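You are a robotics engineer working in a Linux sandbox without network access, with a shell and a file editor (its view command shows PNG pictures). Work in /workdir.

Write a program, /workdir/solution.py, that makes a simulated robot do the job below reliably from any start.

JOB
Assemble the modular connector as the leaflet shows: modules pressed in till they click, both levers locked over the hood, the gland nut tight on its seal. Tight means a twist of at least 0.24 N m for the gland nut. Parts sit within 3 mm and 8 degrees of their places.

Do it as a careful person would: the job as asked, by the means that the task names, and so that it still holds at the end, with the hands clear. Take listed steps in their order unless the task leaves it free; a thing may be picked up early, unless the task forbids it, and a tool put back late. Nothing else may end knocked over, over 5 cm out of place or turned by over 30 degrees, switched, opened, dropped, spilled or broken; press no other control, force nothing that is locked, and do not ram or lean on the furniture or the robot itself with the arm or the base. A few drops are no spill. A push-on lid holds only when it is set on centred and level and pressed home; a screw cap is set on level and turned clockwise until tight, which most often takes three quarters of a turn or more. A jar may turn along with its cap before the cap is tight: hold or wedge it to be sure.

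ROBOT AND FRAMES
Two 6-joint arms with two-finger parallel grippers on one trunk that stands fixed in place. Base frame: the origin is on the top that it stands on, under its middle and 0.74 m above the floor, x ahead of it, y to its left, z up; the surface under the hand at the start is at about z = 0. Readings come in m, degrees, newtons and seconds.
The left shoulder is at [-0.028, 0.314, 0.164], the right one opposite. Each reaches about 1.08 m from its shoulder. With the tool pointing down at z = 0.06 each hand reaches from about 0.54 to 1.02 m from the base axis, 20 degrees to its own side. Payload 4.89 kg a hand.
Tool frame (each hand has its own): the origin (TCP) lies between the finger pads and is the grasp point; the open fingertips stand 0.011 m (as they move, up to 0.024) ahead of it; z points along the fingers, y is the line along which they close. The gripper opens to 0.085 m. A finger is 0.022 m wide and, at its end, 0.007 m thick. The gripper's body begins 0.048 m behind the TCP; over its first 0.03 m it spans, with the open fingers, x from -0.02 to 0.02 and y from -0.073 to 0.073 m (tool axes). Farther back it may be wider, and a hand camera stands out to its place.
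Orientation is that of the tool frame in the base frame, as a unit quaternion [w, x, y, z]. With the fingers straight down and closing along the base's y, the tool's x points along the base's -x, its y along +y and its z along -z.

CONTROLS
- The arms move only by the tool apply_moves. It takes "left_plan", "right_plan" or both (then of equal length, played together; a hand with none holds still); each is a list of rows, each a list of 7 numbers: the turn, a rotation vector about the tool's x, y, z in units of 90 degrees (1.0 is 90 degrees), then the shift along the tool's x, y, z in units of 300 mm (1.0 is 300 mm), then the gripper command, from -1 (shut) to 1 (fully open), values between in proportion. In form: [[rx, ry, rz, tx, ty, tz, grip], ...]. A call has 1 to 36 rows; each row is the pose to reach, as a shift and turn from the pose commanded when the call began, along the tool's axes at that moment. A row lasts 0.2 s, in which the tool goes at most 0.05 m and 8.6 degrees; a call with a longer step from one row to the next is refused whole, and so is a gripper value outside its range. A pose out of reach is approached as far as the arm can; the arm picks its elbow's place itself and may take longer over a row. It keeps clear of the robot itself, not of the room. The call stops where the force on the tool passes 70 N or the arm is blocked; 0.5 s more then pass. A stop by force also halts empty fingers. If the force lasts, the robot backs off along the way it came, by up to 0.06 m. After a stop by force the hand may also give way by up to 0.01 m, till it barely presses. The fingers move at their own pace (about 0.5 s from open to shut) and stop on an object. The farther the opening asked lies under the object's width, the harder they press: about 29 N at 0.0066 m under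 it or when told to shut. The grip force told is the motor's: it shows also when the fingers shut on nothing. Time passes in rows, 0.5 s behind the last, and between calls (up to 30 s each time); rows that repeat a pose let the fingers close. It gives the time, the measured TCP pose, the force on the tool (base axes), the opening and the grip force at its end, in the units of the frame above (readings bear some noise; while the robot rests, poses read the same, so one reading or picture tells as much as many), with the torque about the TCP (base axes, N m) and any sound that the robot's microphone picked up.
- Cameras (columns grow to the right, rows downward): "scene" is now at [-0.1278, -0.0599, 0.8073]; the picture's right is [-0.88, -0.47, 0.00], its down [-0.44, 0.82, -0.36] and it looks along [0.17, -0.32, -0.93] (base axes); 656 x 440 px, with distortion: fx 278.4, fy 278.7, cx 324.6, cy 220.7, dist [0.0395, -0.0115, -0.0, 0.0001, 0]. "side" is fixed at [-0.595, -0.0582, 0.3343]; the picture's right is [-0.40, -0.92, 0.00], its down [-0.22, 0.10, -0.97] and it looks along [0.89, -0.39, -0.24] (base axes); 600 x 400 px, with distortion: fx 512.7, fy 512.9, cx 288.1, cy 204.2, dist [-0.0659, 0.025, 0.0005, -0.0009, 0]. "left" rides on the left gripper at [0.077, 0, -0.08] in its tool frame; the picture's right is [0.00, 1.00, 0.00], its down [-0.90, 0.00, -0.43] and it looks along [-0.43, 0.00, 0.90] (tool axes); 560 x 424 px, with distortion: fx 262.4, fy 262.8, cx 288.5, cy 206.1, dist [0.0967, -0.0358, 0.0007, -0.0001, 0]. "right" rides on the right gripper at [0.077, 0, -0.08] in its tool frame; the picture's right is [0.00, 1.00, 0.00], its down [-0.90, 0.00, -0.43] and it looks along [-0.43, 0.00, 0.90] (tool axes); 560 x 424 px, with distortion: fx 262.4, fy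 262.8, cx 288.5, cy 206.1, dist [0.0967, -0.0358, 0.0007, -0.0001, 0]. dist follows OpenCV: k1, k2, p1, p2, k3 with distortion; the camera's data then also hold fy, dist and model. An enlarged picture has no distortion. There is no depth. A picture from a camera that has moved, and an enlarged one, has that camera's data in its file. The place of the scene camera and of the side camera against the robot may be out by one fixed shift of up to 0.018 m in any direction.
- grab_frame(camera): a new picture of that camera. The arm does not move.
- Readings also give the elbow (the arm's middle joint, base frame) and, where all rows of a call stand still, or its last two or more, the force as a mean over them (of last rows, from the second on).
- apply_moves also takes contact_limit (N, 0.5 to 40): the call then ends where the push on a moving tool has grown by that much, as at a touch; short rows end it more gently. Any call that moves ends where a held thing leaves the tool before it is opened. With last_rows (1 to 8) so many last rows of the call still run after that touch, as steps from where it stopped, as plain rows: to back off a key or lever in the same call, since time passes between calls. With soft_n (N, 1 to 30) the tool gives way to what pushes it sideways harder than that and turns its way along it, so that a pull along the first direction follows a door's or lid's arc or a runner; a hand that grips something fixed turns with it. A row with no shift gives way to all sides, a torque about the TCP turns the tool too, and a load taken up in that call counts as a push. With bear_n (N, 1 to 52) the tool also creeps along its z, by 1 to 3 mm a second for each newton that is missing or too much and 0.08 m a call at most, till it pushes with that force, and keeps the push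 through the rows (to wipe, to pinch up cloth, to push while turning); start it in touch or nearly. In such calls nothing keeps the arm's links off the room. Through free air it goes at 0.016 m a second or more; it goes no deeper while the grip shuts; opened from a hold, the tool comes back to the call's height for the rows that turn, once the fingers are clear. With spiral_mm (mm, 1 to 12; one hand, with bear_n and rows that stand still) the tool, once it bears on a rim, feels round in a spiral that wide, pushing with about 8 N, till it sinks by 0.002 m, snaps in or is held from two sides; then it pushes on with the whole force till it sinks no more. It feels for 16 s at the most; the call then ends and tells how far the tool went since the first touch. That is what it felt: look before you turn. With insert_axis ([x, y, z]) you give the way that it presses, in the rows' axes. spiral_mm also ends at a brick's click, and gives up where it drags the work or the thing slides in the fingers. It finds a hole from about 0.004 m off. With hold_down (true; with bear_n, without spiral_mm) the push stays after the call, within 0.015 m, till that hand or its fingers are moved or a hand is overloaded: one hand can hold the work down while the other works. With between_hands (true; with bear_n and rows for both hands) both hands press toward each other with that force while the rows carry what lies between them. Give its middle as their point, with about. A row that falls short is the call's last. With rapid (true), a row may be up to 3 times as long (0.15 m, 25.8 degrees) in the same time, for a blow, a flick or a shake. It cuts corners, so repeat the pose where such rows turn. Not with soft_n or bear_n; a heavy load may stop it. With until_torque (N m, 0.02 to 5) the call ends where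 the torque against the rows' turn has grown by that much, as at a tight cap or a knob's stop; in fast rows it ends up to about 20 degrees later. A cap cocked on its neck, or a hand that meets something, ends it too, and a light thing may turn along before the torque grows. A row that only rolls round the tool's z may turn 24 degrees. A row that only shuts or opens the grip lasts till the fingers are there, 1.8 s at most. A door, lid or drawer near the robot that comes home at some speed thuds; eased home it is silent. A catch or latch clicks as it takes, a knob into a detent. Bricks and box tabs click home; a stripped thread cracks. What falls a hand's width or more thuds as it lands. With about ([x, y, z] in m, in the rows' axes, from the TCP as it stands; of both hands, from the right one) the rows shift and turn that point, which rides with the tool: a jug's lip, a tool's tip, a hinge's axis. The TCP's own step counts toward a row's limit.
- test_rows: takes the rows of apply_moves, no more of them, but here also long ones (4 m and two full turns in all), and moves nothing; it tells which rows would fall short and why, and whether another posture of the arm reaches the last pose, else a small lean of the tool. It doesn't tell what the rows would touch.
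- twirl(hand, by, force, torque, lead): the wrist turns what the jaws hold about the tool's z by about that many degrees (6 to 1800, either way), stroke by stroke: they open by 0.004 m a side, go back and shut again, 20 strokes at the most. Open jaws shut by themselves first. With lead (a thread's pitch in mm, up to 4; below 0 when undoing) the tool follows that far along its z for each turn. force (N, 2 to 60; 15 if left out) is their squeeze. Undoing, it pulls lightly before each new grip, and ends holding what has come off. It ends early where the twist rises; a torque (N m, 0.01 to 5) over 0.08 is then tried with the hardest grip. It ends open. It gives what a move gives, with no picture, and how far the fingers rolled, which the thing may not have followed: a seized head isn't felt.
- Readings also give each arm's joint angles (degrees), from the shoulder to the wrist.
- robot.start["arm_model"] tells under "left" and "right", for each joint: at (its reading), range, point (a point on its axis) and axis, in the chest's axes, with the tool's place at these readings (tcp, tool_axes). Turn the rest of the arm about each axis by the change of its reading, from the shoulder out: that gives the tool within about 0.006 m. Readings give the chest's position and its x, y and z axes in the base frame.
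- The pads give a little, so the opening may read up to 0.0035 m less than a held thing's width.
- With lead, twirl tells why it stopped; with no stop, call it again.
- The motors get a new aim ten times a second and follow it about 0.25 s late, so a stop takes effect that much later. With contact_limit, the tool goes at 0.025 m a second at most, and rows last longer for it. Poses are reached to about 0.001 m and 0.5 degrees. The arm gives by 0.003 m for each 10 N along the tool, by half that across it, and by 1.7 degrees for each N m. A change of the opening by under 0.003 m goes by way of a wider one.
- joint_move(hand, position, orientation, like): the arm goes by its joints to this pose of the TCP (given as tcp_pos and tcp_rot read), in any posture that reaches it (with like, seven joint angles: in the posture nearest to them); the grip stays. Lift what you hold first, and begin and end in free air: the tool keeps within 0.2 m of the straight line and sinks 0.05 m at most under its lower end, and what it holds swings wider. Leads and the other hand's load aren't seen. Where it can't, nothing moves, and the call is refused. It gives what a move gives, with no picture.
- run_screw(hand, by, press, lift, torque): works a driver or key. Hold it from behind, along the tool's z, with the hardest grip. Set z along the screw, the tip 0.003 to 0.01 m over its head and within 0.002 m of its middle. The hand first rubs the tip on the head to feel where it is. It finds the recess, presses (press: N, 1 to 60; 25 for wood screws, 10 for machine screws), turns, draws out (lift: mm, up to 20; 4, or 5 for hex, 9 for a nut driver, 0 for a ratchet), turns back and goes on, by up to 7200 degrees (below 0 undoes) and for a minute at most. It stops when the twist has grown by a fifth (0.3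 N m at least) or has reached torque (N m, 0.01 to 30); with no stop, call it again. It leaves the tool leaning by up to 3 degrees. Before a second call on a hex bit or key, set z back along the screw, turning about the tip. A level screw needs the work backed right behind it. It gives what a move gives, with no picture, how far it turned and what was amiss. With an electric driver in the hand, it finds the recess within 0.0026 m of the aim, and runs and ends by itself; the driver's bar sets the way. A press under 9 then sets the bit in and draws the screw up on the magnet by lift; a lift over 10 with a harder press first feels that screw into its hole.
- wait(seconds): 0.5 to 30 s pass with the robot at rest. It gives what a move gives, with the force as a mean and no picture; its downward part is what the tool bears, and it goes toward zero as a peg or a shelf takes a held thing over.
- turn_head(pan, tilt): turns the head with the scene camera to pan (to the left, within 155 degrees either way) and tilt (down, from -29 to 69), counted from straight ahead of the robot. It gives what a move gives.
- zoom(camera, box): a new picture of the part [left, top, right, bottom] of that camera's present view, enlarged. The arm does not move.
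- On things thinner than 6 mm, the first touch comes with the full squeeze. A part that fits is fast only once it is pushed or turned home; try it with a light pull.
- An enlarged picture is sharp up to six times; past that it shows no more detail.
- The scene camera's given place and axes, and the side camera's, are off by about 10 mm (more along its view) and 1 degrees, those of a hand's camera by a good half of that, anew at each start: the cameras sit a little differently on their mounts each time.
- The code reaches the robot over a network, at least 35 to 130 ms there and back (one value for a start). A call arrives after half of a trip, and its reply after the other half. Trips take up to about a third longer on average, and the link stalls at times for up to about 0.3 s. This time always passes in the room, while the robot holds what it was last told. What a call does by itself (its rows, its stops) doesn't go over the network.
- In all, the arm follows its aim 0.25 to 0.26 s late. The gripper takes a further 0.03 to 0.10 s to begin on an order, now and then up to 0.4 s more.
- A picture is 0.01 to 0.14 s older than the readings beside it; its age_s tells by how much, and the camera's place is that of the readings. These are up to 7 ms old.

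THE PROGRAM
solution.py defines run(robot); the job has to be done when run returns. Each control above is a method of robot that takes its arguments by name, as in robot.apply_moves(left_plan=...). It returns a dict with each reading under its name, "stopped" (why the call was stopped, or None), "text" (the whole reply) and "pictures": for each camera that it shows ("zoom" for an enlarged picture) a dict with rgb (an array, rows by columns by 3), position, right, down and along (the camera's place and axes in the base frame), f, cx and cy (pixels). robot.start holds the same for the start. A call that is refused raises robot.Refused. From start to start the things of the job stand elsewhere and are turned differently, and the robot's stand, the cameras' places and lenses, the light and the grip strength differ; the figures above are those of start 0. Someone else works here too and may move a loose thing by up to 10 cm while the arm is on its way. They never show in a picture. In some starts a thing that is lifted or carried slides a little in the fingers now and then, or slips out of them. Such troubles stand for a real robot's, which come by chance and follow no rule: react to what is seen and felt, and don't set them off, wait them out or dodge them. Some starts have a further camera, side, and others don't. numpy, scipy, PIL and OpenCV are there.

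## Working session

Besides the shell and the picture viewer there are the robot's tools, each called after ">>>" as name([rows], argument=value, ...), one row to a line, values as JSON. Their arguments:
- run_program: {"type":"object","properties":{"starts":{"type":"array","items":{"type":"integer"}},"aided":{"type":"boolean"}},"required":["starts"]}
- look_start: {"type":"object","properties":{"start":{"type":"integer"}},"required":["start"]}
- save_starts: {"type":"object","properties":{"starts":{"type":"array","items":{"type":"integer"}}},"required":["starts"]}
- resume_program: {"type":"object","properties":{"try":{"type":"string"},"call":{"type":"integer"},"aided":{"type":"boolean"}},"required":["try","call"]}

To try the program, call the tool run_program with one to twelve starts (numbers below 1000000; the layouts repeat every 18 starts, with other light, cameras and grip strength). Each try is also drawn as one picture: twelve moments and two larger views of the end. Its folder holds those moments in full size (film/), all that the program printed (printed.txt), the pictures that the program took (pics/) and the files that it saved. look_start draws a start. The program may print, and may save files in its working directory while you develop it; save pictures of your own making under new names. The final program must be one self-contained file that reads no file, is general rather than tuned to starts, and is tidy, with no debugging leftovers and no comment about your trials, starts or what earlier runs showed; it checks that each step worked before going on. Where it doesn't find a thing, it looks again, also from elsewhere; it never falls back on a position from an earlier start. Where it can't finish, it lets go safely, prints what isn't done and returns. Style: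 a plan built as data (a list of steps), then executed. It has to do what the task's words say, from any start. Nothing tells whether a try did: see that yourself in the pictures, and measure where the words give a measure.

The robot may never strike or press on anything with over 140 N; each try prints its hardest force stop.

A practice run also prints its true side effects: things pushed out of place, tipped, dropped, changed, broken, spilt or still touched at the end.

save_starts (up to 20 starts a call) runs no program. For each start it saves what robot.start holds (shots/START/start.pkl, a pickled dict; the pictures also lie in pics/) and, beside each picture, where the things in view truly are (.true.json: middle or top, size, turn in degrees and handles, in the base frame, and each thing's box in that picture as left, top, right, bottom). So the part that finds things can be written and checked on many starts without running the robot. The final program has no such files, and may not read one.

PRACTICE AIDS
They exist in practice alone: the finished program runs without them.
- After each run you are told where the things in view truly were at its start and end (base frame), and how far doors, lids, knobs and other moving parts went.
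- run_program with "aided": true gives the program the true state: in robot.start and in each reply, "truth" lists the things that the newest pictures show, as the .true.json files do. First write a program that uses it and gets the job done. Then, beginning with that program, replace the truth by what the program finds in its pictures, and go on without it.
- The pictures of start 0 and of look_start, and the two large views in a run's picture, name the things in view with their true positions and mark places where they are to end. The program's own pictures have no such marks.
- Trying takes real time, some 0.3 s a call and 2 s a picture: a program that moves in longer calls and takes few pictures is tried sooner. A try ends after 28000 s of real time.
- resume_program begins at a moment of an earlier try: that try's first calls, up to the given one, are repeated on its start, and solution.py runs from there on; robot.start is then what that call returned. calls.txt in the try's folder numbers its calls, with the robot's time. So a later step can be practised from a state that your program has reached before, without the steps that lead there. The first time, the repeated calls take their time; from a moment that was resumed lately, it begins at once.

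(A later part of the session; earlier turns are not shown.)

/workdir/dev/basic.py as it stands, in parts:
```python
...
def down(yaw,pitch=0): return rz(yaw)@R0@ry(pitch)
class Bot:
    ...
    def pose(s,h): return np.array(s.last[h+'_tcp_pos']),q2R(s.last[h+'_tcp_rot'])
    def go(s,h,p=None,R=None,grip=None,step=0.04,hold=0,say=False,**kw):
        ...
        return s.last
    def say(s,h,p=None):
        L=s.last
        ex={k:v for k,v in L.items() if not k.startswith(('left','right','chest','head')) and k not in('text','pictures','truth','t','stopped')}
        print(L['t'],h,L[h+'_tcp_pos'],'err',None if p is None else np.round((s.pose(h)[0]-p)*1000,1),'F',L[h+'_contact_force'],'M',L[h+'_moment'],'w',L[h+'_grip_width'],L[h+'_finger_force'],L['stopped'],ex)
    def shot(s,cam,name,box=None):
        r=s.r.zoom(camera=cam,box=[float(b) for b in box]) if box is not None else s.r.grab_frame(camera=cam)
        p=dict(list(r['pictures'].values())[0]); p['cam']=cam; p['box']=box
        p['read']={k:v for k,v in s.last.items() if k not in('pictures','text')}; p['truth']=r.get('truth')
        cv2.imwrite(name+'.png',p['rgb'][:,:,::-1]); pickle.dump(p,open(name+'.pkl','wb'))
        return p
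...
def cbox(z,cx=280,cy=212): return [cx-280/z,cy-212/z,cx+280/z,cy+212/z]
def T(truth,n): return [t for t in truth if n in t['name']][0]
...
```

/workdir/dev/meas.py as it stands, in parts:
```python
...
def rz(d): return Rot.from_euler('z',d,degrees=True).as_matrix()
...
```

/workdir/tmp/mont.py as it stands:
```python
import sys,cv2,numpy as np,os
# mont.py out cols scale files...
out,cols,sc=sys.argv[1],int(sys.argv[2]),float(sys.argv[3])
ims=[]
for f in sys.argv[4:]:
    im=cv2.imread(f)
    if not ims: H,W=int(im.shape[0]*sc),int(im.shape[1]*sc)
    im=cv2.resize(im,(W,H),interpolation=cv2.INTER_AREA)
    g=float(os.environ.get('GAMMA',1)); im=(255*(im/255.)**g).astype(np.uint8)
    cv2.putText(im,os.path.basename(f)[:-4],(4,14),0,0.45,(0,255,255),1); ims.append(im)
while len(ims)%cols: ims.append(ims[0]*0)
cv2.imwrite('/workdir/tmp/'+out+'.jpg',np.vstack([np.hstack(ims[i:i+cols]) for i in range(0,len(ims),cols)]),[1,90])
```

View /workdir/tmp/a.jpg

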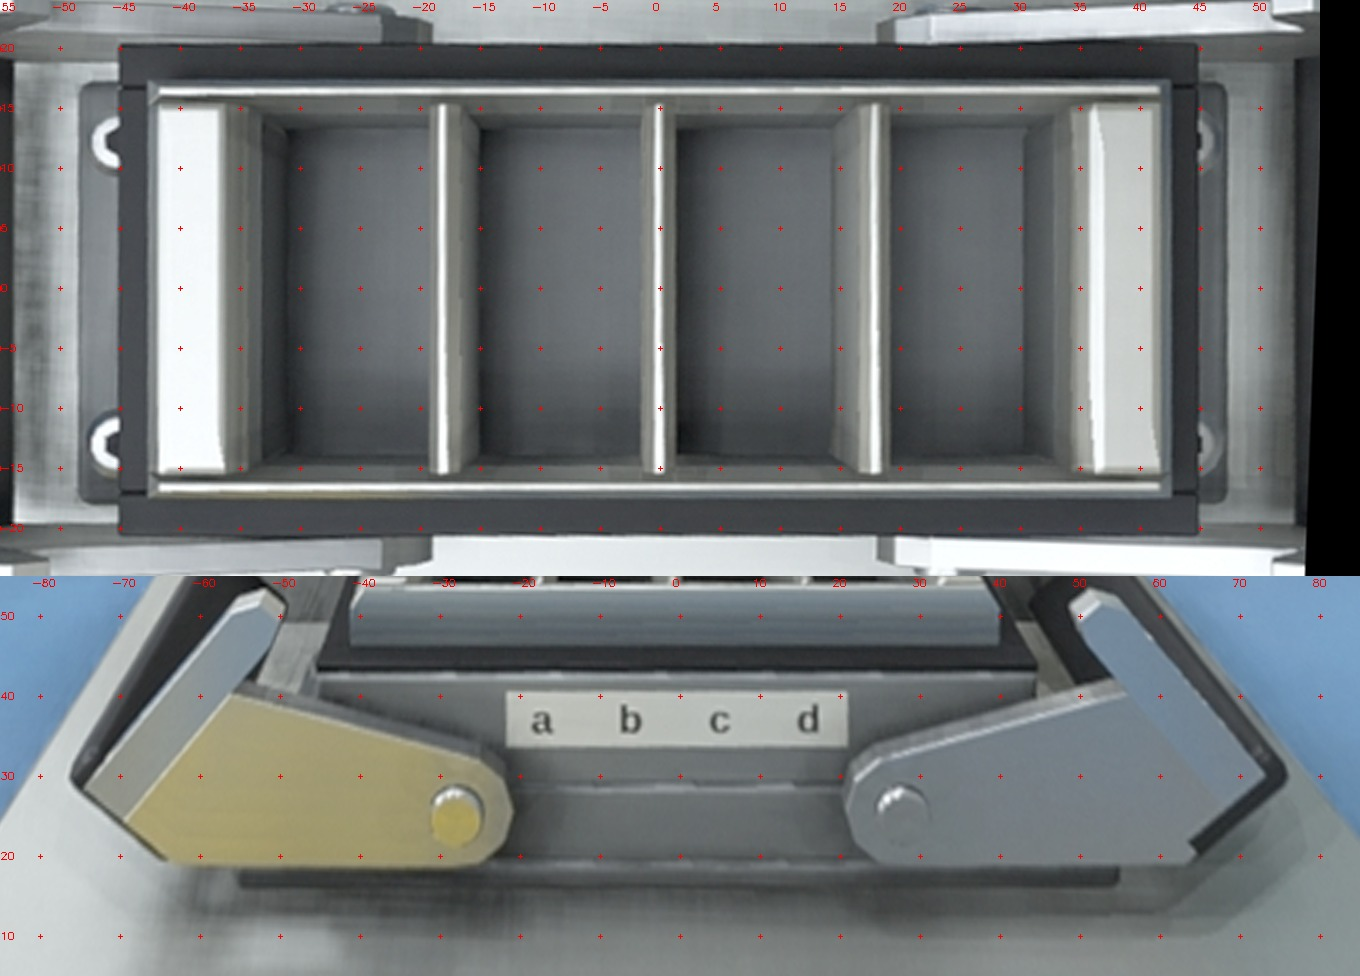

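View /workdir/tmp/b.jpg

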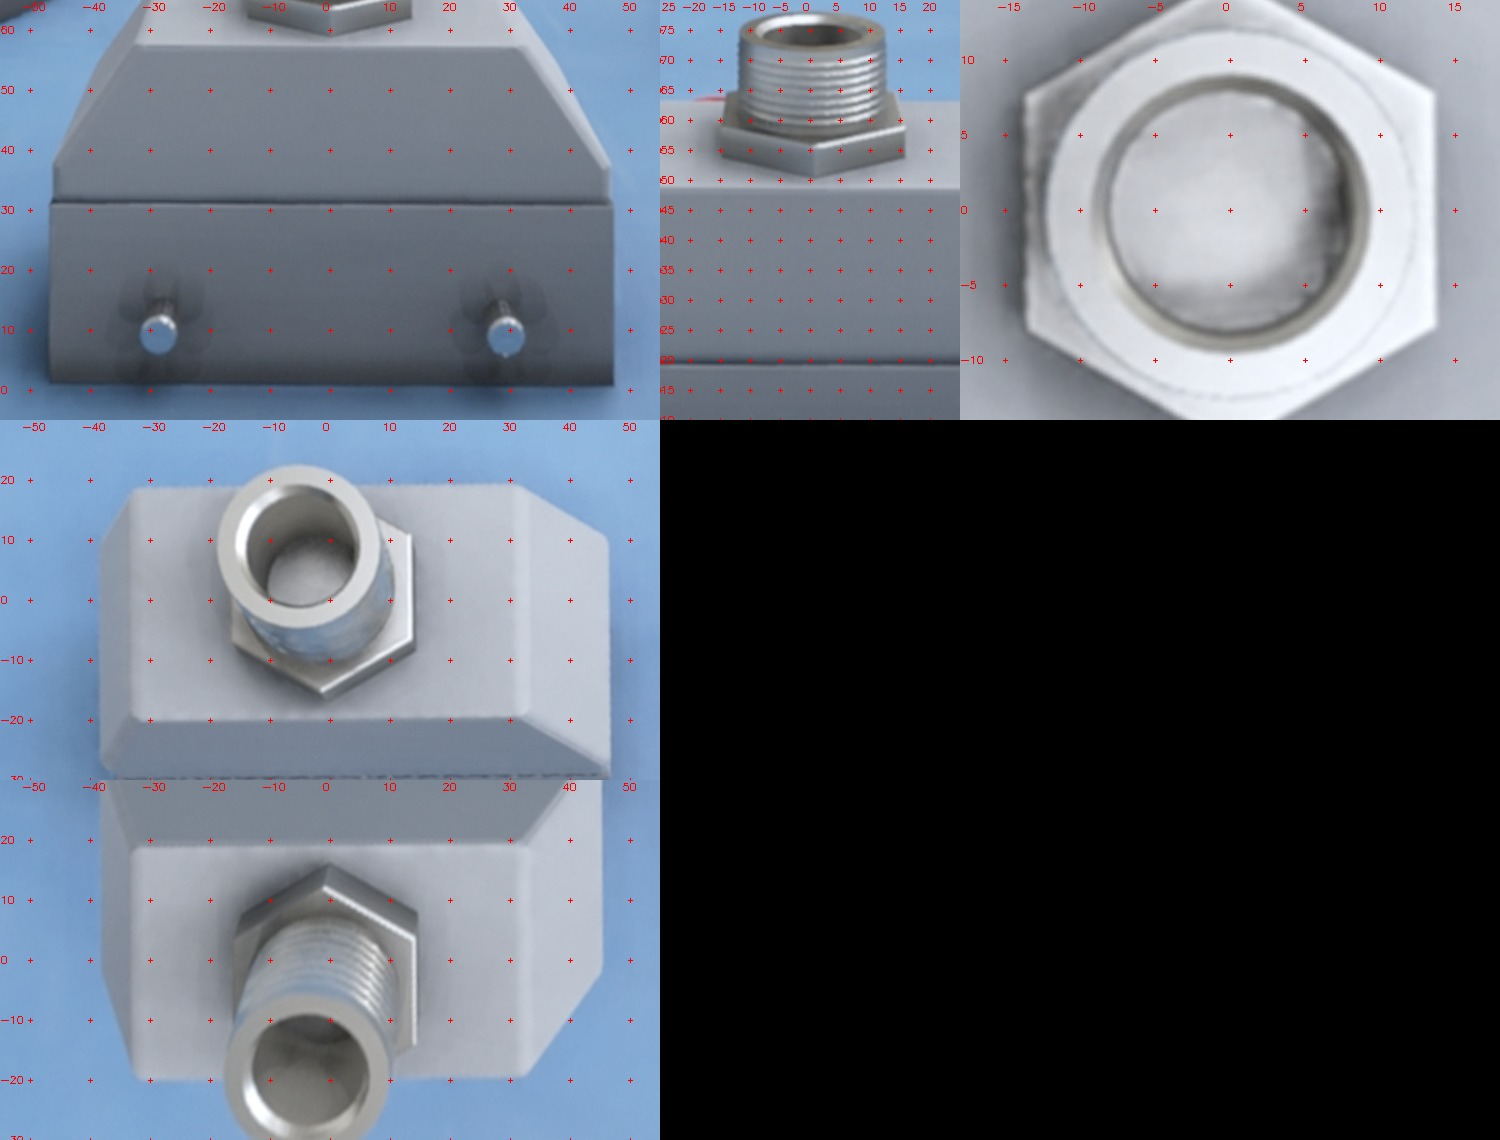

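```bash
cd /workdir
cat > dev/e3.py <<'EOF'
def park_left(b):
    for a in [0,60,120,160]:
        b.go('left',[0.06+0.45*np.cos(np.radians(a-17)),0.42+0.45*np.sin(np.radians(a-17)),0.35],down(a))
def G(w): return w/0.0425-1
def near(y,ref,per=180): return ref+(y-ref+per/2)%per-per/2
def tell(b,n):
    t=T(b.last['truth'],n); print('   TRUTH',n,t['centre'],t.get('yaw'),t.get('tilt'),t.get('foot_top_z'),t.get('now'))
def pick(b,h,n,z,w,per=180):
    t=T(b.last['truth'],n); c=np.array(t['centre']); R=down(near(t['yaw'],80,per))
    b.go(h,[c[0],c[1],0.14],R,grip=G(w))
    t=T(b.last['truth'],n); c=np.array(t['centre']); R=down(near(t['yaw'],80,per))
    b.go(h,[c[0],c[1],z+0.04],R); b.go(h,[c[0],c[1],z],R,step=0.015,say=True); b.go(h,[c[0],c[1],z],R,say=True)
    b.go(h,grip=-1,hold=2,say=True); tell(b,n)
    b.go(h,[c[0],c[1],0.19],R,say=True); tell(b,n); b.shot(h,'held_'+n)
def run(robot):
    b=Bot(robot); h='right'
    park_left(b)
    c=np.array([0.1635,0.0552,0]); y=97.3; R=down(y)
    for n,x,off in [('grey',-27,(0,0)),('orange',-9,(1,0)),('green',9,(0,1)),('blue',27,(-2,0))]:
        print('##',n)
        pick(b,h,n,0.052,0.05)
        p=c+rz(y)@[(x+off[0])/1000,off[1]/1000,0]
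        b.go(h,p+[0,0,0.14],R); b.go(h,p+[0,0,0.125],R,say=True); b.go(h,p+[0,0,0.103],R,say=True,contact_limit=5); tell(b,n); b.shot(h,'over_'+n,cbox(2,288,270))
        b.go(h,p+[0,0,0.06],R,step=0.002,contact_limit=4,say=True); tell(b,n)
        for f in (10,20,30):
            b.go(h,hold=4,bear_n=f,say=True); tell(b,n)
        if n=='blue': b.go(h,hold=4,bear_n=30,spiral_mm=3,say=True); tell(b,n)
        b.go(h,grip=G(0.04),hold=1,say=True); tell(b,n)
        b.go(h,p+[0,0,0.14],R); b.shot(h,'in_'+n,cbox(2,288,240))
EOF
cat dev/basic.py dev/e3.py > solution.py
```

```text
(no output)
```

>>> run_program(starts=[17], aided=true)

```text
start 17: the program ran to its end; ended at 103 s after 77 calls; force stops 0; side effects: none; picture: runs/007_start17/film.png
truly, at the start (base frame, m): connector housing middle [0.164, 0.055, 0.024], turned 97.0 degrees; connector hood middle [0.252, 0.278, 0.037], turned -86.0 degrees; gland seal middle [0.132, 0.291, 0.011], turned 40.0 degrees; grey power module middle [0.343, -0.103, 0.021], turned 72.0 degrees; orange signal module middle [0.316, -0.055, 0.021], turned 131.0 degrees; green data module middle [0.314, 0.151, 0.021], turned 115.0 degrees; blue air module middle [0.273, -0.209, 0.021], turned 88.0 degrees; gland nut middle [0.002, 0.144, 0.011], turned -73.0 degrees; module board middle [0.18, -0.17, 0.009], turned 90.0 degrees
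truly, at the end (base frame, m): connector housing middle [0.164, 0.055, 0.024], turned 97.0 degrees; connector hood middle [0.252, 0.278, 0.037], turned -86.0 degrees; gland seal middle [0.132, 0.291, 0.011], turned 40.0 degrees; grey power module middle [0.167, 0.029, 0.045], turned 97.0 degrees; orange signal module middle [0.165, 0.046, 0.045], turned 97.0 degrees; green data module middle [0.162, 0.064, 0.045], turned 97.0 degrees; blue air module middle [0.16, 0.081, 0.054], turned 97.0 degrees; gland nut middle [0.002, 0.144, 0.011], turned -73.0 degrees; right locking lever middle [0.156, 0.114, 0.026], turned to 50.0 degrees (shut 0.0, open 50.0); left locking lever middle [0.171, -0.004, 0.026], turned to 50.0 degrees (shut 0.0, open 50.0); module board middle [0.18, -0.17, 0.009], turned 90.0 degrees; leaflet middle [-0.168, -0.063, 0.133], turned 89.0 degrees
truly, parts that move: left locking lever turns from 0 (shut) to 50 (open) degrees: 50 at the start, 50 to 50 on the way, 50 at the end; right locking lever turns from 0 (shut) to 50 (open) degrees: 50 at the start, 50 to 50 on the way, 50 at the end
```

```bash
cd /workdir; d=$(ls -d runs/*|tail -1); cat $d/log.txt | sed 's/ None {}//; s/right //; s/M \[[^]]*\]//'
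```

```text
## grey
14.2 [0.3404, -0.1037, 0.0498] err [-2.6 -0.7 -2.2] F [0.4, -0.8, 0.8]  w 0.0499 0.0
15.0 [0.3435, -0.1016, 0.0524] err [0.5 1.4 0.4] F [0.2, -0.3, 0.1]  w 0.0499 0.1
16.6 [0.3433, -0.1019, 0.0534] err [-0.2 -0.3  1. ] F [-0.4, 0.5, 1.4]  w 0.0302 26.8
   TRUTH grey [0.343, -0.103, 0.021] 72.0 0 [0.0, 0.042] None
18.1 [0.3474, -0.1037, 0.1892] err [ 4.4 -0.7 -0.8] F [0.5, 0.6, -0.2]  w 0.0302 27.4
   TRUTH grey [0.347, -0.105, 0.157] 72.0 0 [0.136, 0.178] None
20.8 [0.1666, 0.0281, 0.125] err [-0.3 -0.3  0. ] F [0.3, -0.2, -0.4]  w 0.0302 26.7
22.3 [0.1681, 0.0302, 0.1038] err [1.2 1.8 0.8] F [0.9, 0.3, -0.5]  w 0.0302 27.1
   TRUTH grey [0.168, 0.029, 0.069] 97.0 0 [0.048, 0.09] None
24.3 [0.1668, 0.0295, 0.0945] err [-0.1  1.1 34.5] F [-0.2, 0.6, -1.0]  w 0.0302 27.1 stopped in row 6 (right hand): the force on the tool changed by as much as was asked; the commanded pose now lies on the row's line, as far along as the tool got {'stopped in row 6 (right hand)': "the force on the tool changed by as much as was asked; the commanded pose now lies on the row's line, as far along as the tool got"}
   TRUTH grey [0.167, 0.028, 0.059] 97.0 0 [0.038, 0.08] None
25.9 [0.167, 0.0296, 0.0882] err [ 0.2  0.1 -6.3] F [2.0, -0.5, 4.9]  w 0.0302 26.9
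   TRUTH grey [0.167, 0.028, 0.053] 97.0 0 [0.032, 0.074] None
27.5 [0.1668, 0.0294, 0.0801] err [-0.2 -0.2 -8.1] F [0.7, -2.5, 15.4]  w 0.0302 27.6 None {'heard': 'snap'}
   TRUTH grey [0.167, 0.028, 0.045] 97.0 0 [0.024, 0.066] None
29.1 [0.167, 0.0303, 0.0785] err [ 0.2  0.9 -1.6] F [-0.9, -5.3, 28.6]  w 0.0302 27.5
   TRUTH grey [0.167, 0.029, 0.045] 97.0 1 [0.024, 0.066] None
30.8 [0.1669, 0.0302, 0.0785] err [-0.1 -0.1  0. ] F [-0.3, -0.6, 0.4]  w 0.04 0.1
   TRUTH grey [0.167, 0.029, 0.045] 97.0 1 [0.024, 0.066] None
## orange
35.7 [0.3165, -0.0559, 0.0505] err [ 0.5 -0.9 -1.5] F [-0.3, 0.5, 0.2]  w 0.0501 0.1
36.5 [0.3174, -0.0553, 0.052] err [ 1.4 -0.3  0. ] F [-0.1, 0.7, -0.1]  w 0.0501 0.0
37.9 [0.3171, -0.0554, 0.0521] err [-0.3 -0.1  0.1] F [0.6, 0.6, 0.2]  w 0.0301 26.3
   TRUTH orange [0.316, -0.055, 0.021] 131.0 0 [0.0, 0.042] None
39.3 [0.3173, -0.0588, 0.1905] err [ 1.3 -3.8  0.5] F [0.2, 0.8, -0.8]  w 0.0301 27.2
   TRUTH orange [0.316, -0.058, 0.16] 131.0 1 [0.138, 0.181] None
42.0 [0.1645, 0.0477, 0.1252] err [-0.   0.4  0.2] F [0.3, 0.2, -0.2]  w 0.0301 26.6
43.5 [0.165, 0.0465, 0.1041] err [ 0.5 -0.8  1.1] F [0.4, -1.0, -0.6]  w 0.0301 26.6
   TRUTH orange [0.165, 0.048, 0.073] 97.0 1 [0.052, 0.094] None
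45.6 [0.1658, 0.0456, 0.0954] err [ 1.3 -1.7 35.4] F [-1.8, -1.6, 1.7]  w 0.0301 26.1 stopped in row 7 (right hand): the force on the tool changed by as much as was asked; the commanded pose now lies on the row's line, as far along as the tool got {'stopped in row 7 (right hand)': "the force on the tool changed by as much as was asked; the commanded pose now lies on the row's line, as far along as the tool got"}
   TRUTH orange [0.165, 0.046, 0.064] 97.0 1 [0.043, 0.086] None
47.2 [0.1655, 0.0452, 0.09] err [-0.3 -0.4 -5.4] F [-5.8, -0.5, 5.2]  w 0.0301 26.2
   TRUTH orange [0.165, 0.046, 0.059] 97.0 1 [0.038, 0.08] None
48.8 [0.1653, 0.0455, 0.0868] err [-0.2  0.3 -3.2] F [-5.9, -2.0, 19.2]  w 0.0301 26.8
   TRUTH orange [0.165, 0.047, 0.056] 97.0 1 [0.035, 0.077] None
50.4 [0.1654, 0.046, 0.0841] err [ 0.1  0.5 -2.7] F [-9.8, -2.7, 25.1]  w 0.0301 26.7
   TRUTH orange [0.165, 0.047, 0.053] 97.0 2 [0.032, 0.075] None
52.1 [0.1654, 0.0459, 0.0841] err [ 0.  -0.1  0. ] F [0.9, 0.1, 0.1]  w 0.0404 0.1
   TRUTH orange [0.165, 0.047, 0.053] 97.0 1 [0.032, 0.075] None
## green
57.0 [0.3125, 0.1508, 0.0527] err [-1.5 -0.2  0.7] F [0.2, 0.1, -0.7]  w 0.0503 0.0
57.9 [0.3141, 0.1511, 0.0528] err [0.1 0.1 0.8] F [0.3, 0.2, -0.9]  w 0.0503 0.0
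59.3 [0.314, 0.1511, 0.0529] err [-0.1  0.   0.1] F [-0.2, -0.1, -0.3]  w 0.0302 26.7
   TRUTH green [0.314, 0.151, 0.021] 115.0 0 [0.0, 0.042] None
60.7 [0.3164, 0.1509, 0.1924] err [ 2.4 -0.1  2.4] F [0.0, 0.1, 0.2]  w 0.0302 26.5
   TRUTH green [0.316, 0.151, 0.161] 116.0 0 [0.14, 0.182] None
63.2 [0.1615, 0.0638, 0.1258] err [ 0.1 -0.2  0.8] F [-1.2, 0.0, -0.9]  w 0.0302 27.2
64.8 [0.1614, 0.0659, 0.1037] err [0.  1.9 0.7] F [0.0, -0.5, 0.8]  w 0.0302 26.4
   TRUTH green [0.161, 0.066, 0.072] 98.0 1 [0.051, 0.093] None
66.5 [0.1613, 0.0652, 0.0982] err [-0.1  1.2 38.2] F [0.2, -0.2, 0.7]  w 0.0302 26.8 stopped in row 5 (right hand): the force on the tool changed by as much as was asked; the commanded pose now lies on the row's line, as far along as the tool got {'stopped in row 5 (right hand)': "the force on the tool changed by as much as was asked; the commanded pose now lies on the row's line, as far along as the tool got"}
   TRUTH green [0.161, 0.065, 0.066] 98.0 1 [0.045, 0.088] None
68.1 [0.1629, 0.065, 0.0949] err [ 1.6 -0.2 -3.3] F [2.0, -3.2, 8.1]  w 0.0302 26.4
   TRUTH green [0.163, 0.065, 0.063] 98.0 1 [0.042, 0.084] None
69.7 [0.1628, 0.0653, 0.0922] err [-0.1  0.3 -2.7] F [0.5, -4.1, 15.6]  w 0.0302 26.0
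   TRUTH green [0.163, 0.065, 0.06] 98.0 2 [0.039, 0.082] None
71.3 [0.1626, 0.0653, 0.0852] err [-0.2  0.  -7. ] F [-1.6, -4.6, 26.0]  w 0.0302 26.4 None {'heard': 'snap'}
   TRUTH green [0.163, 0.065, 0.054] 98.0 2 [0.032, 0.075] None
73.0 [0.1625, 0.0651, 0.0849] err [-0.1 -0.2 -0.3] F [0.4, 0.7, 0.9]  w 0.0402 0.0
   TRUTH green [0.163, 0.065, 0.053] 98.0 2 [0.032, 0.075] None
## blue
78.5 [0.2721, -0.2061, 0.0551] err [-0.9  2.9  3.1] F [-0.4, 0.5, -0.8]  w 0.0506 0.0
79.3 [0.272, -0.2098, 0.0514] err [-1.  -0.8 -0.6] F [-0.4, 0.8, 0.3]  w 0.0506 0.1
80.9 [0.2723, -0.2098, 0.0517] err [0.3 0.  0.3] F [-0.8, 0.2, 0.2]  w 0.03 26.7
   TRUTH blue [0.272, -0.209, 0.021] 88.0 0 [0.0, 0.042] None
82.3 [0.2736, -0.2096, 0.1878] err [ 0.6 -0.6 -2.2] F [0.1, 0.5, -1.0]  w 0.03 26.6
   TRUTH blue [0.274, -0.209, 0.157] 88.0 0 [0.136, 0.178] None
85.6 [0.1602, 0.081, 0.1237] err [-0.1  1.  -1.3] F [-0.1, 0.2, -0.4]  w 0.03 27.1
87.0 [0.1612, 0.0792, 0.1046] err [ 0.9 -0.8  1.6] F [0.4, -1.5, 0.8]  w 0.03 27.0
   TRUTH blue [0.161, 0.08, 0.074] 97.0 0 [0.053, 0.095] None
88.9 [0.161, 0.0795, 0.0981] err [ 0.7 -0.5 38.1] F [-0.3, 2.5, 0.9]  w 0.03 27.0 stopped in row 6 (right hand): the force on the tool changed by as much as was asked; the commanded pose now lies on the row's line, as far along as the tool got {'stopped in row 6 (right hand)': "the force on the tool changed by as much as was asked; the commanded pose now lies on the row's line, as far along as the tool got"}
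   TRUTH blue [0.161, 0.08, 0.067] 97.0 1 [0.046, 0.089] None
90.5 [0.1608, 0.0807, 0.0959] err [-0.2  1.2 -2.2] F [-1.9, 5.6, 9.3]  w 0.03 26.3
   TRUTH blue [0.161, 0.081, 0.065] 97.0 1 [0.044, 0.086] None
92.1 [0.1608, 0.081, 0.0932] err [ 0.   0.3 -2.7] F [-3.1, 4.5, 16.9]  w 0.03 26.9
   TRUTH blue [0.161, 0.081, 0.063] 97.0 1 [0.041, 0.084] None
93.7 [0.1605, 0.0809, 0.0853] err [-0.3 -0.1 -7.9] F [-2.7, 0.3, 25.1]  w 0.03 26.8 None {'heard': 'snap'}
   TRUTH blue [0.16, 0.081, 0.055] 97.0 2 [0.034, 0.076] None
99.8 [0.1597, 0.0795, 0.0843] err [-0.8 -1.4 -1. ] F [-1.6, -0.1, 0.8]  w 0.03 26.8 stopped in row 5 (right hand): it sank and bears again, or is held from two sides; the commanded pose is now the measured one {'the right tool went since the first touch': [-0.0007, -0.0013, -0.0004], 'stopped in row 5 (right hand)': 'it sank and bears again, or is held from two sides; the commanded pose is now the measured one'}
   TRUTH blue [0.16, 0.081, 0.054] 97.0 4 [0.032, 0.075] None
101.5 [0.1598, 0.0796, 0.0842] err [ 0.1  0.1 -0.1] F [-0.3, 0.4, 0.5]  w 0.0403 0.2
   TRUTH blue [0.16, 0.081, 0.054] 97.0 3 [0.032, 0.075] None
```

```bash
cd /workdir && cat > dev/e4.py <<'EOF'
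def run(robot):
    b=Bot(robot); h='right'
    b.go(h,[0.3,0.0,0.2],down(90))
    pc,Rc=b.pose(h)
    def mv(d,w=(0,0,0),n=1,hold=0,tag='',**kw):
        nonlocal pc,Rc
        d=Rc.T@np.array(d)/1000; w=np.array(w,float)
        rows=[list(w*k/n/90)+list(d*k/n/0.3)+[1] for k in range(1,n+1)]; rows+=[rows[-1]]*hold
        b.last=robot.apply_moves(right_plan=rows,**kw)
        pc=pc+Rc@d; Rc=Rc@Rot.from_rotvec(np.radians(w)).as_matrix()
        p,R=b.pose(h)
        print(tag,b.last['t'],np.round(Rc@d*1000,1),w,n,hold,'err',np.round((p-pc)*1000,1),np.degrees(Rot.from_matrix(R@Rc.T).as_rotvec()).round(2))
    np.set_printoptions(suppress=True)
    mv([0,0,0]); mv([0,0,0],hold=4)
    for i in range(2): mv([0,0,100],n=3); mv([0,0,-100],n=3)
    mv([0,0,0])
    for i in range(2): mv([0,0,100],n=3,hold=3); mv([0,0,-100],n=3,hold=3)
    for i in range(2): mv([0,0,100],n=20); mv([0,0,-100],n=20)
    for i in range(3): mv([0,0,10]); mv([0,0,-10])
    for i in range(5): mv([0.5,0,0])
    for i in range(5): mv([-0.5,0,0])
    for i in range(4): mv([0,0.2,0])
    for i in range(3): mv([0,-2,0])
    for i in range(4): mv([0,0,-5],n=3,contact_limit=5,tag='cl')
    for i in range(2): mv([0,0,0],[0,0,40],n=5); mv([0,0,0],[0,0,-40],n=5)
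    for i in range(3): mv([0,0,0],[0.3,0,0])
EOF
cat dev/basic.py dev/e4.py > solution.py
```

```text
(no output)
```

>>> run_program(starts=[17])

```text
start 17: the program ran to its end; ended at 69 s after 50 calls; force stops 0; side effects: none; picture: runs/008_start17/film.png
truly, at the start (base frame, m): connector housing middle [0.164, 0.055, 0.024], turned 97.0 degrees; connector hood middle [0.252, 0.278, 0.037], turned -86.0 degrees; gland seal middle [0.132, 0.291, 0.011], turned 40.0 degrees; grey power module middle [0.343, -0.103, 0.021], turned 72.0 degrees; orange signal module middle [0.316, -0.055, 0.021], turned 131.0 degrees; green data module middle [0.314, 0.151, 0.021], turned 115.0 degrees; blue air module middle [0.273, -0.209, 0.021], turned 88.0 degrees; gland nut middle [0.002, 0.144, 0.011], turned -73.0 degrees; module board middle [0.18, -0.17, 0.009], turned 90.0 degrees
truly, at the end (base frame, m): connector housing middle [0.164, 0.055, 0.024], turned 97.0 degrees; connector hood middle [0.252, 0.278, 0.037], turned -86.0 degrees; gland seal middle [0.132, 0.291, 0.011], turned 40.0 degrees; grey power module middle [0.343, -0.103, 0.021], turned 72.0 degrees; orange signal module middle [0.316, -0.055, 0.021], turned 131.0 degrees; green data module middle [0.314, 0.151, 0.021], turned 115.0 degrees; blue air module middle [0.273, -0.209, 0.021], turned 88.0 degrees; gland nut middle [0.002, 0.144, 0.011], turned -73.0 degrees; left locking lever middle [0.171, -0.004, 0.026], turned to 50.0 degrees (shut 0.0, open 50.0); right locking lever middle [0.156, 0.114, 0.026], turned to 50.0 degrees (shut 0.0, open 50.0); module board middle [0.18, -0.17, 0.009], turned 90.0 degrees
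truly, parts that move: left locking lever turns from 0 (shut) to 50 (open) degrees: 50 at the start, 50 to 50 on the way, 50 at the end; right locking lever turns from 0 (shut) to 50 (open) degrees: 50 at the start, 50 to 50 on the way, 50 at the end
```

```bash
cd /workdir; d=$(ls -d runs/*|tail -1); cat $d/log.txt | tr -s ' '
```

```text
 3.8 [0. 0. 0.] [0. 0. 0.] 1 0 err [ 0.3 -0.2 0.1] [ 0.08 0.08 -0.16]
 5.4 [0. 0. 0.] [0. 0. 0.] 1 4 err [ 0.3 -0.2 0.1] [ 0.08 0.08 -0.16]
 6.6 [ -0. -0. 100.] [0. 0. 0.] 3 0 err [0.6 0.3 0.3] [ 0.16 0. -0.16]
 7.8 [ 0. 0. -100.] [0. 0. 0.] 3 0 err [ 2.1 -0.2 -2. ] [ 0.08 0.08 -0.16]
 9.0 [ -0. -0. 100.] [0. 0. 0.] 3 0 err [ 2.6 0.5 -0.9] [ 0.16 0. -0.16]
 10.2 [ 0. 0. -100.] [0. 0. 0.] 3 0 err [-1.3 0. -2.3] [ 0.08 0.08 -0.16]
 11.1 [0. 0. 0.] [0. 0. 0.] 1 0 err [-1.5 -0.1 -2. ] [ 0.08 0.08 -0.16]
 12.9 [ -0. -0. 100.] [0. 0. 0.] 3 3 err [0.3 0.2 0.4] [ 0.08 0.08 -0.16]
 14.7 [ 0. 0. -100.] [0. 0. 0.] 3 3 err [ 4.1 -0.8 -0.6] [ 0.08 0.08 -0.16]
 16.5 [ -0. -0. 100.] [0. 0. 0.] 3 3 err [ 4.7 -0.6 -1.8] [ 0.08 0.08 -0.16]
 18.3 [ 0. 0. -100.] [0. 0. 0.] 3 3 err [ 3.8 0.9 -2.1] [ 0.08 0.08 -0.16]
 22.9 [ -0. -0. 100.] [0. 0. 0.] 20 0 err [ 0.6 0.2 -0.6] [ 0.08 0.08 -0.16]
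 27.5 [ 0. 0. -100.] [0. 0. 0.] 20 0 err [ 1.3 0.8 -0.8] [ 0.08 0.08 -0.16]
 32.1 [ -0. -0. 100.] [0. 0. 0.] 20 0 err [ 1.5 -0.4 -0.2] [ 0.08 0.08 -0.16]
 36.7 [ 0. 0. -100.] [0. 0. 0.] 20 0 err [ 0.8 0.7 -1.4] [ 0.08 0.08 -0.16]
 37.5 [-0. -0. 10.] [0. 0. 0.] 1 0 err [ 1.6 1.2 -0.2] [ 0.08 0.08 -0.16]
 38.4 [ 0. 0. -10.] [0. 0. 0.] 1 0 err [ 1.6 1.2 -0.9] [ 0.08 0.08 -0.16]
 39.2 [-0. -0. 10.] [0. 0. 0.] 1 0 err [ 0.1 0.2 -1.1] [ 0.08 0.08 -0.16]
 40.0 [ 0. 0. -10.] [0. 0. 0.] 1 0 err [ 1.3 -0.2 -1.2] [ 0.08 0.08 -0.16]
 40.8 [-0. -0. 10.] [0. 0. 0.] 1 0 err [ 0.2 0.2 -1. ] [ 0.08 0.08 -0.16]
 41.6 [ 0. 0. -10.] [0. 0. 0.] 1 0 err [ 0.2 0.3 -1.5] [ 0.08 0.08 -0.16]
 42.4 [ 0.5 -0. 0. ] [0. 0. 0.] 1 0 err [ 0.7 0.7 -1.4] [ 0.08 0.08 -0.16]
 43.2 [ 0.5 -0. 0. ] [0. 0. 0.] 1 0 err [ 0.1 0.7 -1.4] [ 0.08 0.08 -0.16]
 44.0 [ 0.5 -0. 0. ] [0. 0. 0.] 1 0 err [ 0.4 1.2 -0.5] [ 0.08 0.08 -0.16]
 44.8 [ 0.5 -0. 0. ] [0. 0. 0.] 1 0 err [ 0.3 0.3 -0.7] [ 0.08 0.08 -0.16]
 45.6 [ 0.5 -0. 0. ] [0. 0. 0.] 1 0 err [ 0.8 1. -1.5] [ 0.08 0.08 -0.16]
 46.5 [-0.5 0. -0. ] [0. 0. 0.] 1 0 err [ 1.8 0.9 -1. ] [ 0.08 0.08 -0.16]
 47.3 [-0.5 0. -0. ] [0. 0. 0.] 1 0 err [ 1.1 1.5 -0.9] [ 0.08 0.08 -0.16]
 48.1 [-0.5 0. -0. ] [0. 0. 0.] 1 0 err [ 0.5 1.2 -0.7] [ 0.08 0.08 -0.16]
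 49.0 [-0.5 0. -0. ] [0. 0. 0.] 1 0 err [ 1. 1.2 -0.7] [ 0.08 0.08 -0.16]
 49.8 [-0.5 0. -0. ] [0. 0. 0.] 1 0 err [ 0.3 1.7 -0.9] [ 0.08 0.08 -0.16]
 50.6 [-0. 0.2 -0. ] [0. 0. 0.] 1 0 err [ 0.8 1.1 -1.1] [ 0.08 0.08 -0.16]
 51.4 [-0. 0.2 -0. ] [0. 0. 0.] 1 0 err [ 1.9 1.4 -0.8] [ 0.08 0.08 -0.16]
 52.2 [-0. 0.2 -0. ] [0. 0. 0.] 1 0 err [ 1.9 1.2 -0.8] [ 0.08 0.08 -0.16]
 53.0 [-0. 0.2 -0. ] [0. 0. 0.] 1 0 err [ 1.9 0.9 -0.8] [ 0.08 0.08 -0.16]
 53.9 [ 0. -2. -0.] [0. 0. 0.] 1 0 err [ 1.4 1.6 -0.1] [ 0.08 0.08 -0.16]
 54.7 [ 0. -2. -0.] [0. 0. 0.] 1 0 err [1.3 1.6 0.1] [ 0.08 0.08 -0.16]
 55.5 [ 0. -2. -0.] [0. 0. 0.] 1 0 err [ 1.4 1.8 -0.9] [ 0.08 0.08 -0.16]
cl 56.7 [ 0. 0. -5.] [0. 0. 0.] 3 0 err [ 0.7 1.3 -1.4] [ 0.08 0.08 -0.16]
cl 57.9 [ 0. 0. -5.] [0. 0. 0.] 3 0 err [ 1.1 0.6 -0.6] [ 0.08 0.08 -0.16]
cl 59.1 [ 0. 0. -5.] [0. 0. 0.] 3 0 err [ 0.8 0.2 -0.9] [ 0.08 0.08 -0.16]
cl 60.3 [ 0. 0. -5.] [0. 0. 0.] 3 0 err [ 1.1 1.3 -0.1] [ 0.08 0.08 -0.16]
 61.9 [0. 0. 0.] [ 0. 0. 40.] 5 0 err [ 0.4 2. -0.7] [ 0.02 -0.13 -0.31]
 63.5 [0. 0. 0.] [ 0. 0. -40.] 5 0 err [ 0.4 0.7 -1.7] [0.08 0.08 0.32]
 65.1 [0. 0. 0.] [ 0. 0. 40.] 5 0 err [ 1.5 0.5 -1.9] [ 0.12 -0.08 -0.1 ]
 66.8 [0. 0. 0.] [ 0. 0. -40.] 5 0 err [ 0.8 1.2 -0.8] [0.08 0.08 0.16]
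 67.6 [0. 0. 0.] [0.3 0. 0. ] 1 0 err [ 0.9 1.2 -0.8] [0.08 0.38 0.16]
 68.4 [0. 0. 0.] [0.3 0. 0. ] 1 0 err [ 0.9 1.2 -0.8] [-0.08 0.03 0.16]
 69.2 [0. 0. 0.] [0.3 0. 0. ] 1 0 err [ 0.7 1.3 -0.8] [-0.08 0.33 0.16]
```

```bash
cd /workdir
python3 - <<'EOF'
s=open('dev/basic.py').read()
a=s.index("    def go(");b=s.index("    def say(")
s=s[:a]+'''    def path(s,h,poses,grip=None,hold=0,say=False,**kw):
        if not hasattr(s,'cmd'): s.cmd={}
        if h not in s.cmd: s.cmd[h]=[*s.pose(h),4.]
        p0,R_0,var=s.cmd[h]
        if grip is not None: s.grip[h]=grip
        rows=[list(np.degrees(Rot.from_matrix(R_0.T@R).as_rotvec()).round(6)/90)+list(R_0.T@(p-p0)/0.3)+[s.grip[h]] for p,R in poses]
        rows+=[rows[-1]]*hold
        s.last=s.r.apply_moves(**{h+'_plan':rows},**kw)
        p,R=poses[-1]; pm,Rm=s.pose(h)
        if s.last['stopped'] or 'bear_n' in kw or 'soft_n' in kw or np.linalg.norm(pm-p)>0.012: s.cmd[h]=[pm,Rm,4.]
        elif np.linalg.norm(p-p0)>1e-5 and np.linalg.norm(s.last[h+'_contact_force'])<2.5:
            var+=(np.linalg.norm(p-p0)*3)**2; k=var/(var+0.25)
            s.cmd[h]=[p+k*(pm-p),R@Rot.from_rotvec(0.5*Rot.from_matrix(R.T@Rm).as_rotvec()).as_matrix(),var*(1-k)]
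        else: s.cmd[h]=[p,R,var]
        if say or s.last['stopped']: s.say(h,p)
        return s.last
    def go(s,h,p=None,R=None,step=0.04,**kw):
        p0,R_0=s.cmd[h][:2] if h in getattr(s,'cmd',{}) else s.pose(h)
        p=p0 if p is None else np.array(p,float); R=R_0 if R is None else R
        d=p-p0; w=Rot.from_matrix(R_0.T@R).as_rotvec()
        n=int(max(1,np.ceil(np.linalg.norm(d)/step),np.ceil(np.degrees(np.linalg.norm(w))/8)))
        ts=list(np.arange(1,n+1)/n); L=np.linalg.norm(d)
        if L/n>0.01: ts=ts[:-1]+[1-0.005/L,1-0.001/L,1]
        return s.path(h,[(p0+d*t,R_0@Rot.from_rotvec(w*t).as_matrix()) for t in ts],**kw)
'''+s[b:]
s=s.replace("'chest','head'))","'chest','head','stopped'))")
s+='''
def park_left(b):
    for a in [0,60,120,160]:
        b.go('left',[0.06+0.45*np.cos(np.radians(a-17)),0.42+0.45*np.sin(np.radians(a-17)),0.35],down(a))
def G(w): return w/0.0425-1
def near(y,ref,per=180): return ref+(y-ref+per/2)%per-per/2
def tell(b,n):
  for t in b.last['truth']:
    if n in t['name']: print('   TRUTH',t['name'],t['centre'],t.get('yaw'),t.get('tilt'),t.get('foot_top_z'),t.get('now'))
def pick(b,h,n,z,w,per=180,grip=-1):
    t=T(b.last['truth'],n); c=np.array(t['centre']); R=down(near(t['yaw'],80,per))
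    b.go(h,[c[0],c[1],0.17],R,grip=G(w))
    t=T(b.last['truth'],n); c=np.array(t['centre']); R=down(near(t['yaw'],80,per))
    b.go(h,[c[0],c[1],z+0.04],R); b.go(h,[c[0],c[1],z],R,step=0.015,say=True)
    b.go(h,grip=grip,hold=2,say=True); tell(b,n)
    b.go(h,[c[0],c[1],0.19],R); b.shot(h,'held_'+n,cbox(2,288,280))
'''
open('dev/basic.py','w').write(s)
EOF
cat > dev/e3.py <<'EOF'
def run(robot):
    b=Bot(robot); h='right'
    park_left(b)
    c=np.array([0.1635,0.0552,0]); y=97.3; R=down(y)
    for n,x in [('grey',-27),('orange',-9),('green',9),('blue',27)]:
        print('##',n)
        pick(b,h,n,0.052,0.05)
        p=c+rz(y)@[x/1000,0,0]
        b.go(h,p+[0,0,0.14],R); b.go(h,p+[0,0,0.12],R); b.go(h,p+[0,0,0.103],R,say=True,step=0.005)
        if x<0:
            b.go(h,hold=14,bear_n=25,say=True); tell(b,n)
        else:
            for z in (94,88,85,82,80,78,76,74,72):
                b.go(h,p+[0,0,z/1000],R,step=0.002,hold=2,say=True)
            tell(b,n)
        b.go(h,grip=G(0.04),hold=1,say=True); tell(b,n)
        b.go(h,p+[0,0,0.14],R,say=True); b.shot(h,'in_'+n,cbox(2,288,240))
    tell(b,'module')
    print('## hood')
    pick(b,h,'hood',0.048,0.07)
    b.go(h,c+[0,0,0.17],R); b.go(h,c+[0,0,0.135],R); b.go(h,c+[0,0,0.12],R,step=0.005,say=True)
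    for z in (110,100,95,92,89,86,84): b.go(h,c+[0,0,z/1000],R,step=0.002,hold=2,say=True,contact_limit=20)
    tell(b,'hood'); b.shot('side','hood_side',[160,220,310,320])
    b.go(h,grip=G(0.07),hold=1,say=True); b.go(h,c+[0,0,0.17],R); tell(b,'hood'); tell(b,'lever'); b.shot(h,'in_hood',cbox(2,288,240))
EOF
cat dev/basic.py dev/e3.py > solution.py
```

```text
(no output)
```

>>> run_program(starts=[17], aided=true)

```text
start 17: the program ran to its end; ended at 143 s after 92 calls; force stops 0; side effects: none; picture: runs/009_start17/film.png
truly, at the start (base frame, m): connector housing middle [0.164, 0.055, 0.024], turned 97.0 degrees; connector hood middle [0.252, 0.278, 0.037], turned -86.0 degrees; gland seal middle [0.132, 0.291, 0.011], turned 40.0 degrees; grey power module middle [0.343, -0.103, 0.021], turned 72.0 degrees; orange signal module middle [0.316, -0.055, 0.021], turned 131.0 degrees; green data module middle [0.314, 0.151, 0.021], turned 115.0 degrees; blue air module middle [0.273, -0.209, 0.021], turned 88.0 degrees; gland nut middle [0.002, 0.144, 0.011], turned -73.0 degrees; module board middle [0.18, -0.17, 0.009], turned 90.0 degrees
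truly, at the end (base frame, m): connector housing middle [0.164, 0.055, 0.024], turned 97.0 degrees; connector hood middle [0.164, 0.055, 0.077], turned -83.0 degrees; gland seal middle [0.132, 0.291, 0.011], turned 40.0 degrees; grey power module middle [0.167, 0.029, 0.045], turned 97.0 degrees; orange signal module middle [0.165, 0.046, 0.045], turned 97.0 degrees; green data module middle [0.162, 0.064, 0.045], turned 98.0 degrees; blue air module middle [0.16, 0.082, 0.048], turned 97.0 degrees; gland nut middle [0.002, 0.144, 0.011], turned -73.0 degrees; right locking lever middle [0.156, 0.114, 0.026], turned to 50.0 degrees (shut 0.0, open 50.0); left locking lever middle [0.171, -0.004, 0.026], turned to 50.0 degrees (shut 0.0, open 50.0); module board middle [0.18, -0.17, 0.009], turned 90.0 degrees; leaflet middle [-0.168, -0.063, 0.133], turned 89.0 degrees
truly, parts that move: left locking lever turns from 0 (shut) to 50 (open) degrees: 50 at the start, 50 to 50 on the way, 50 at the end; right locking lever turns from 0 (shut) to 50 (open) degrees: 50 at the start, 50 to 50 on the way, 50 at the end
```

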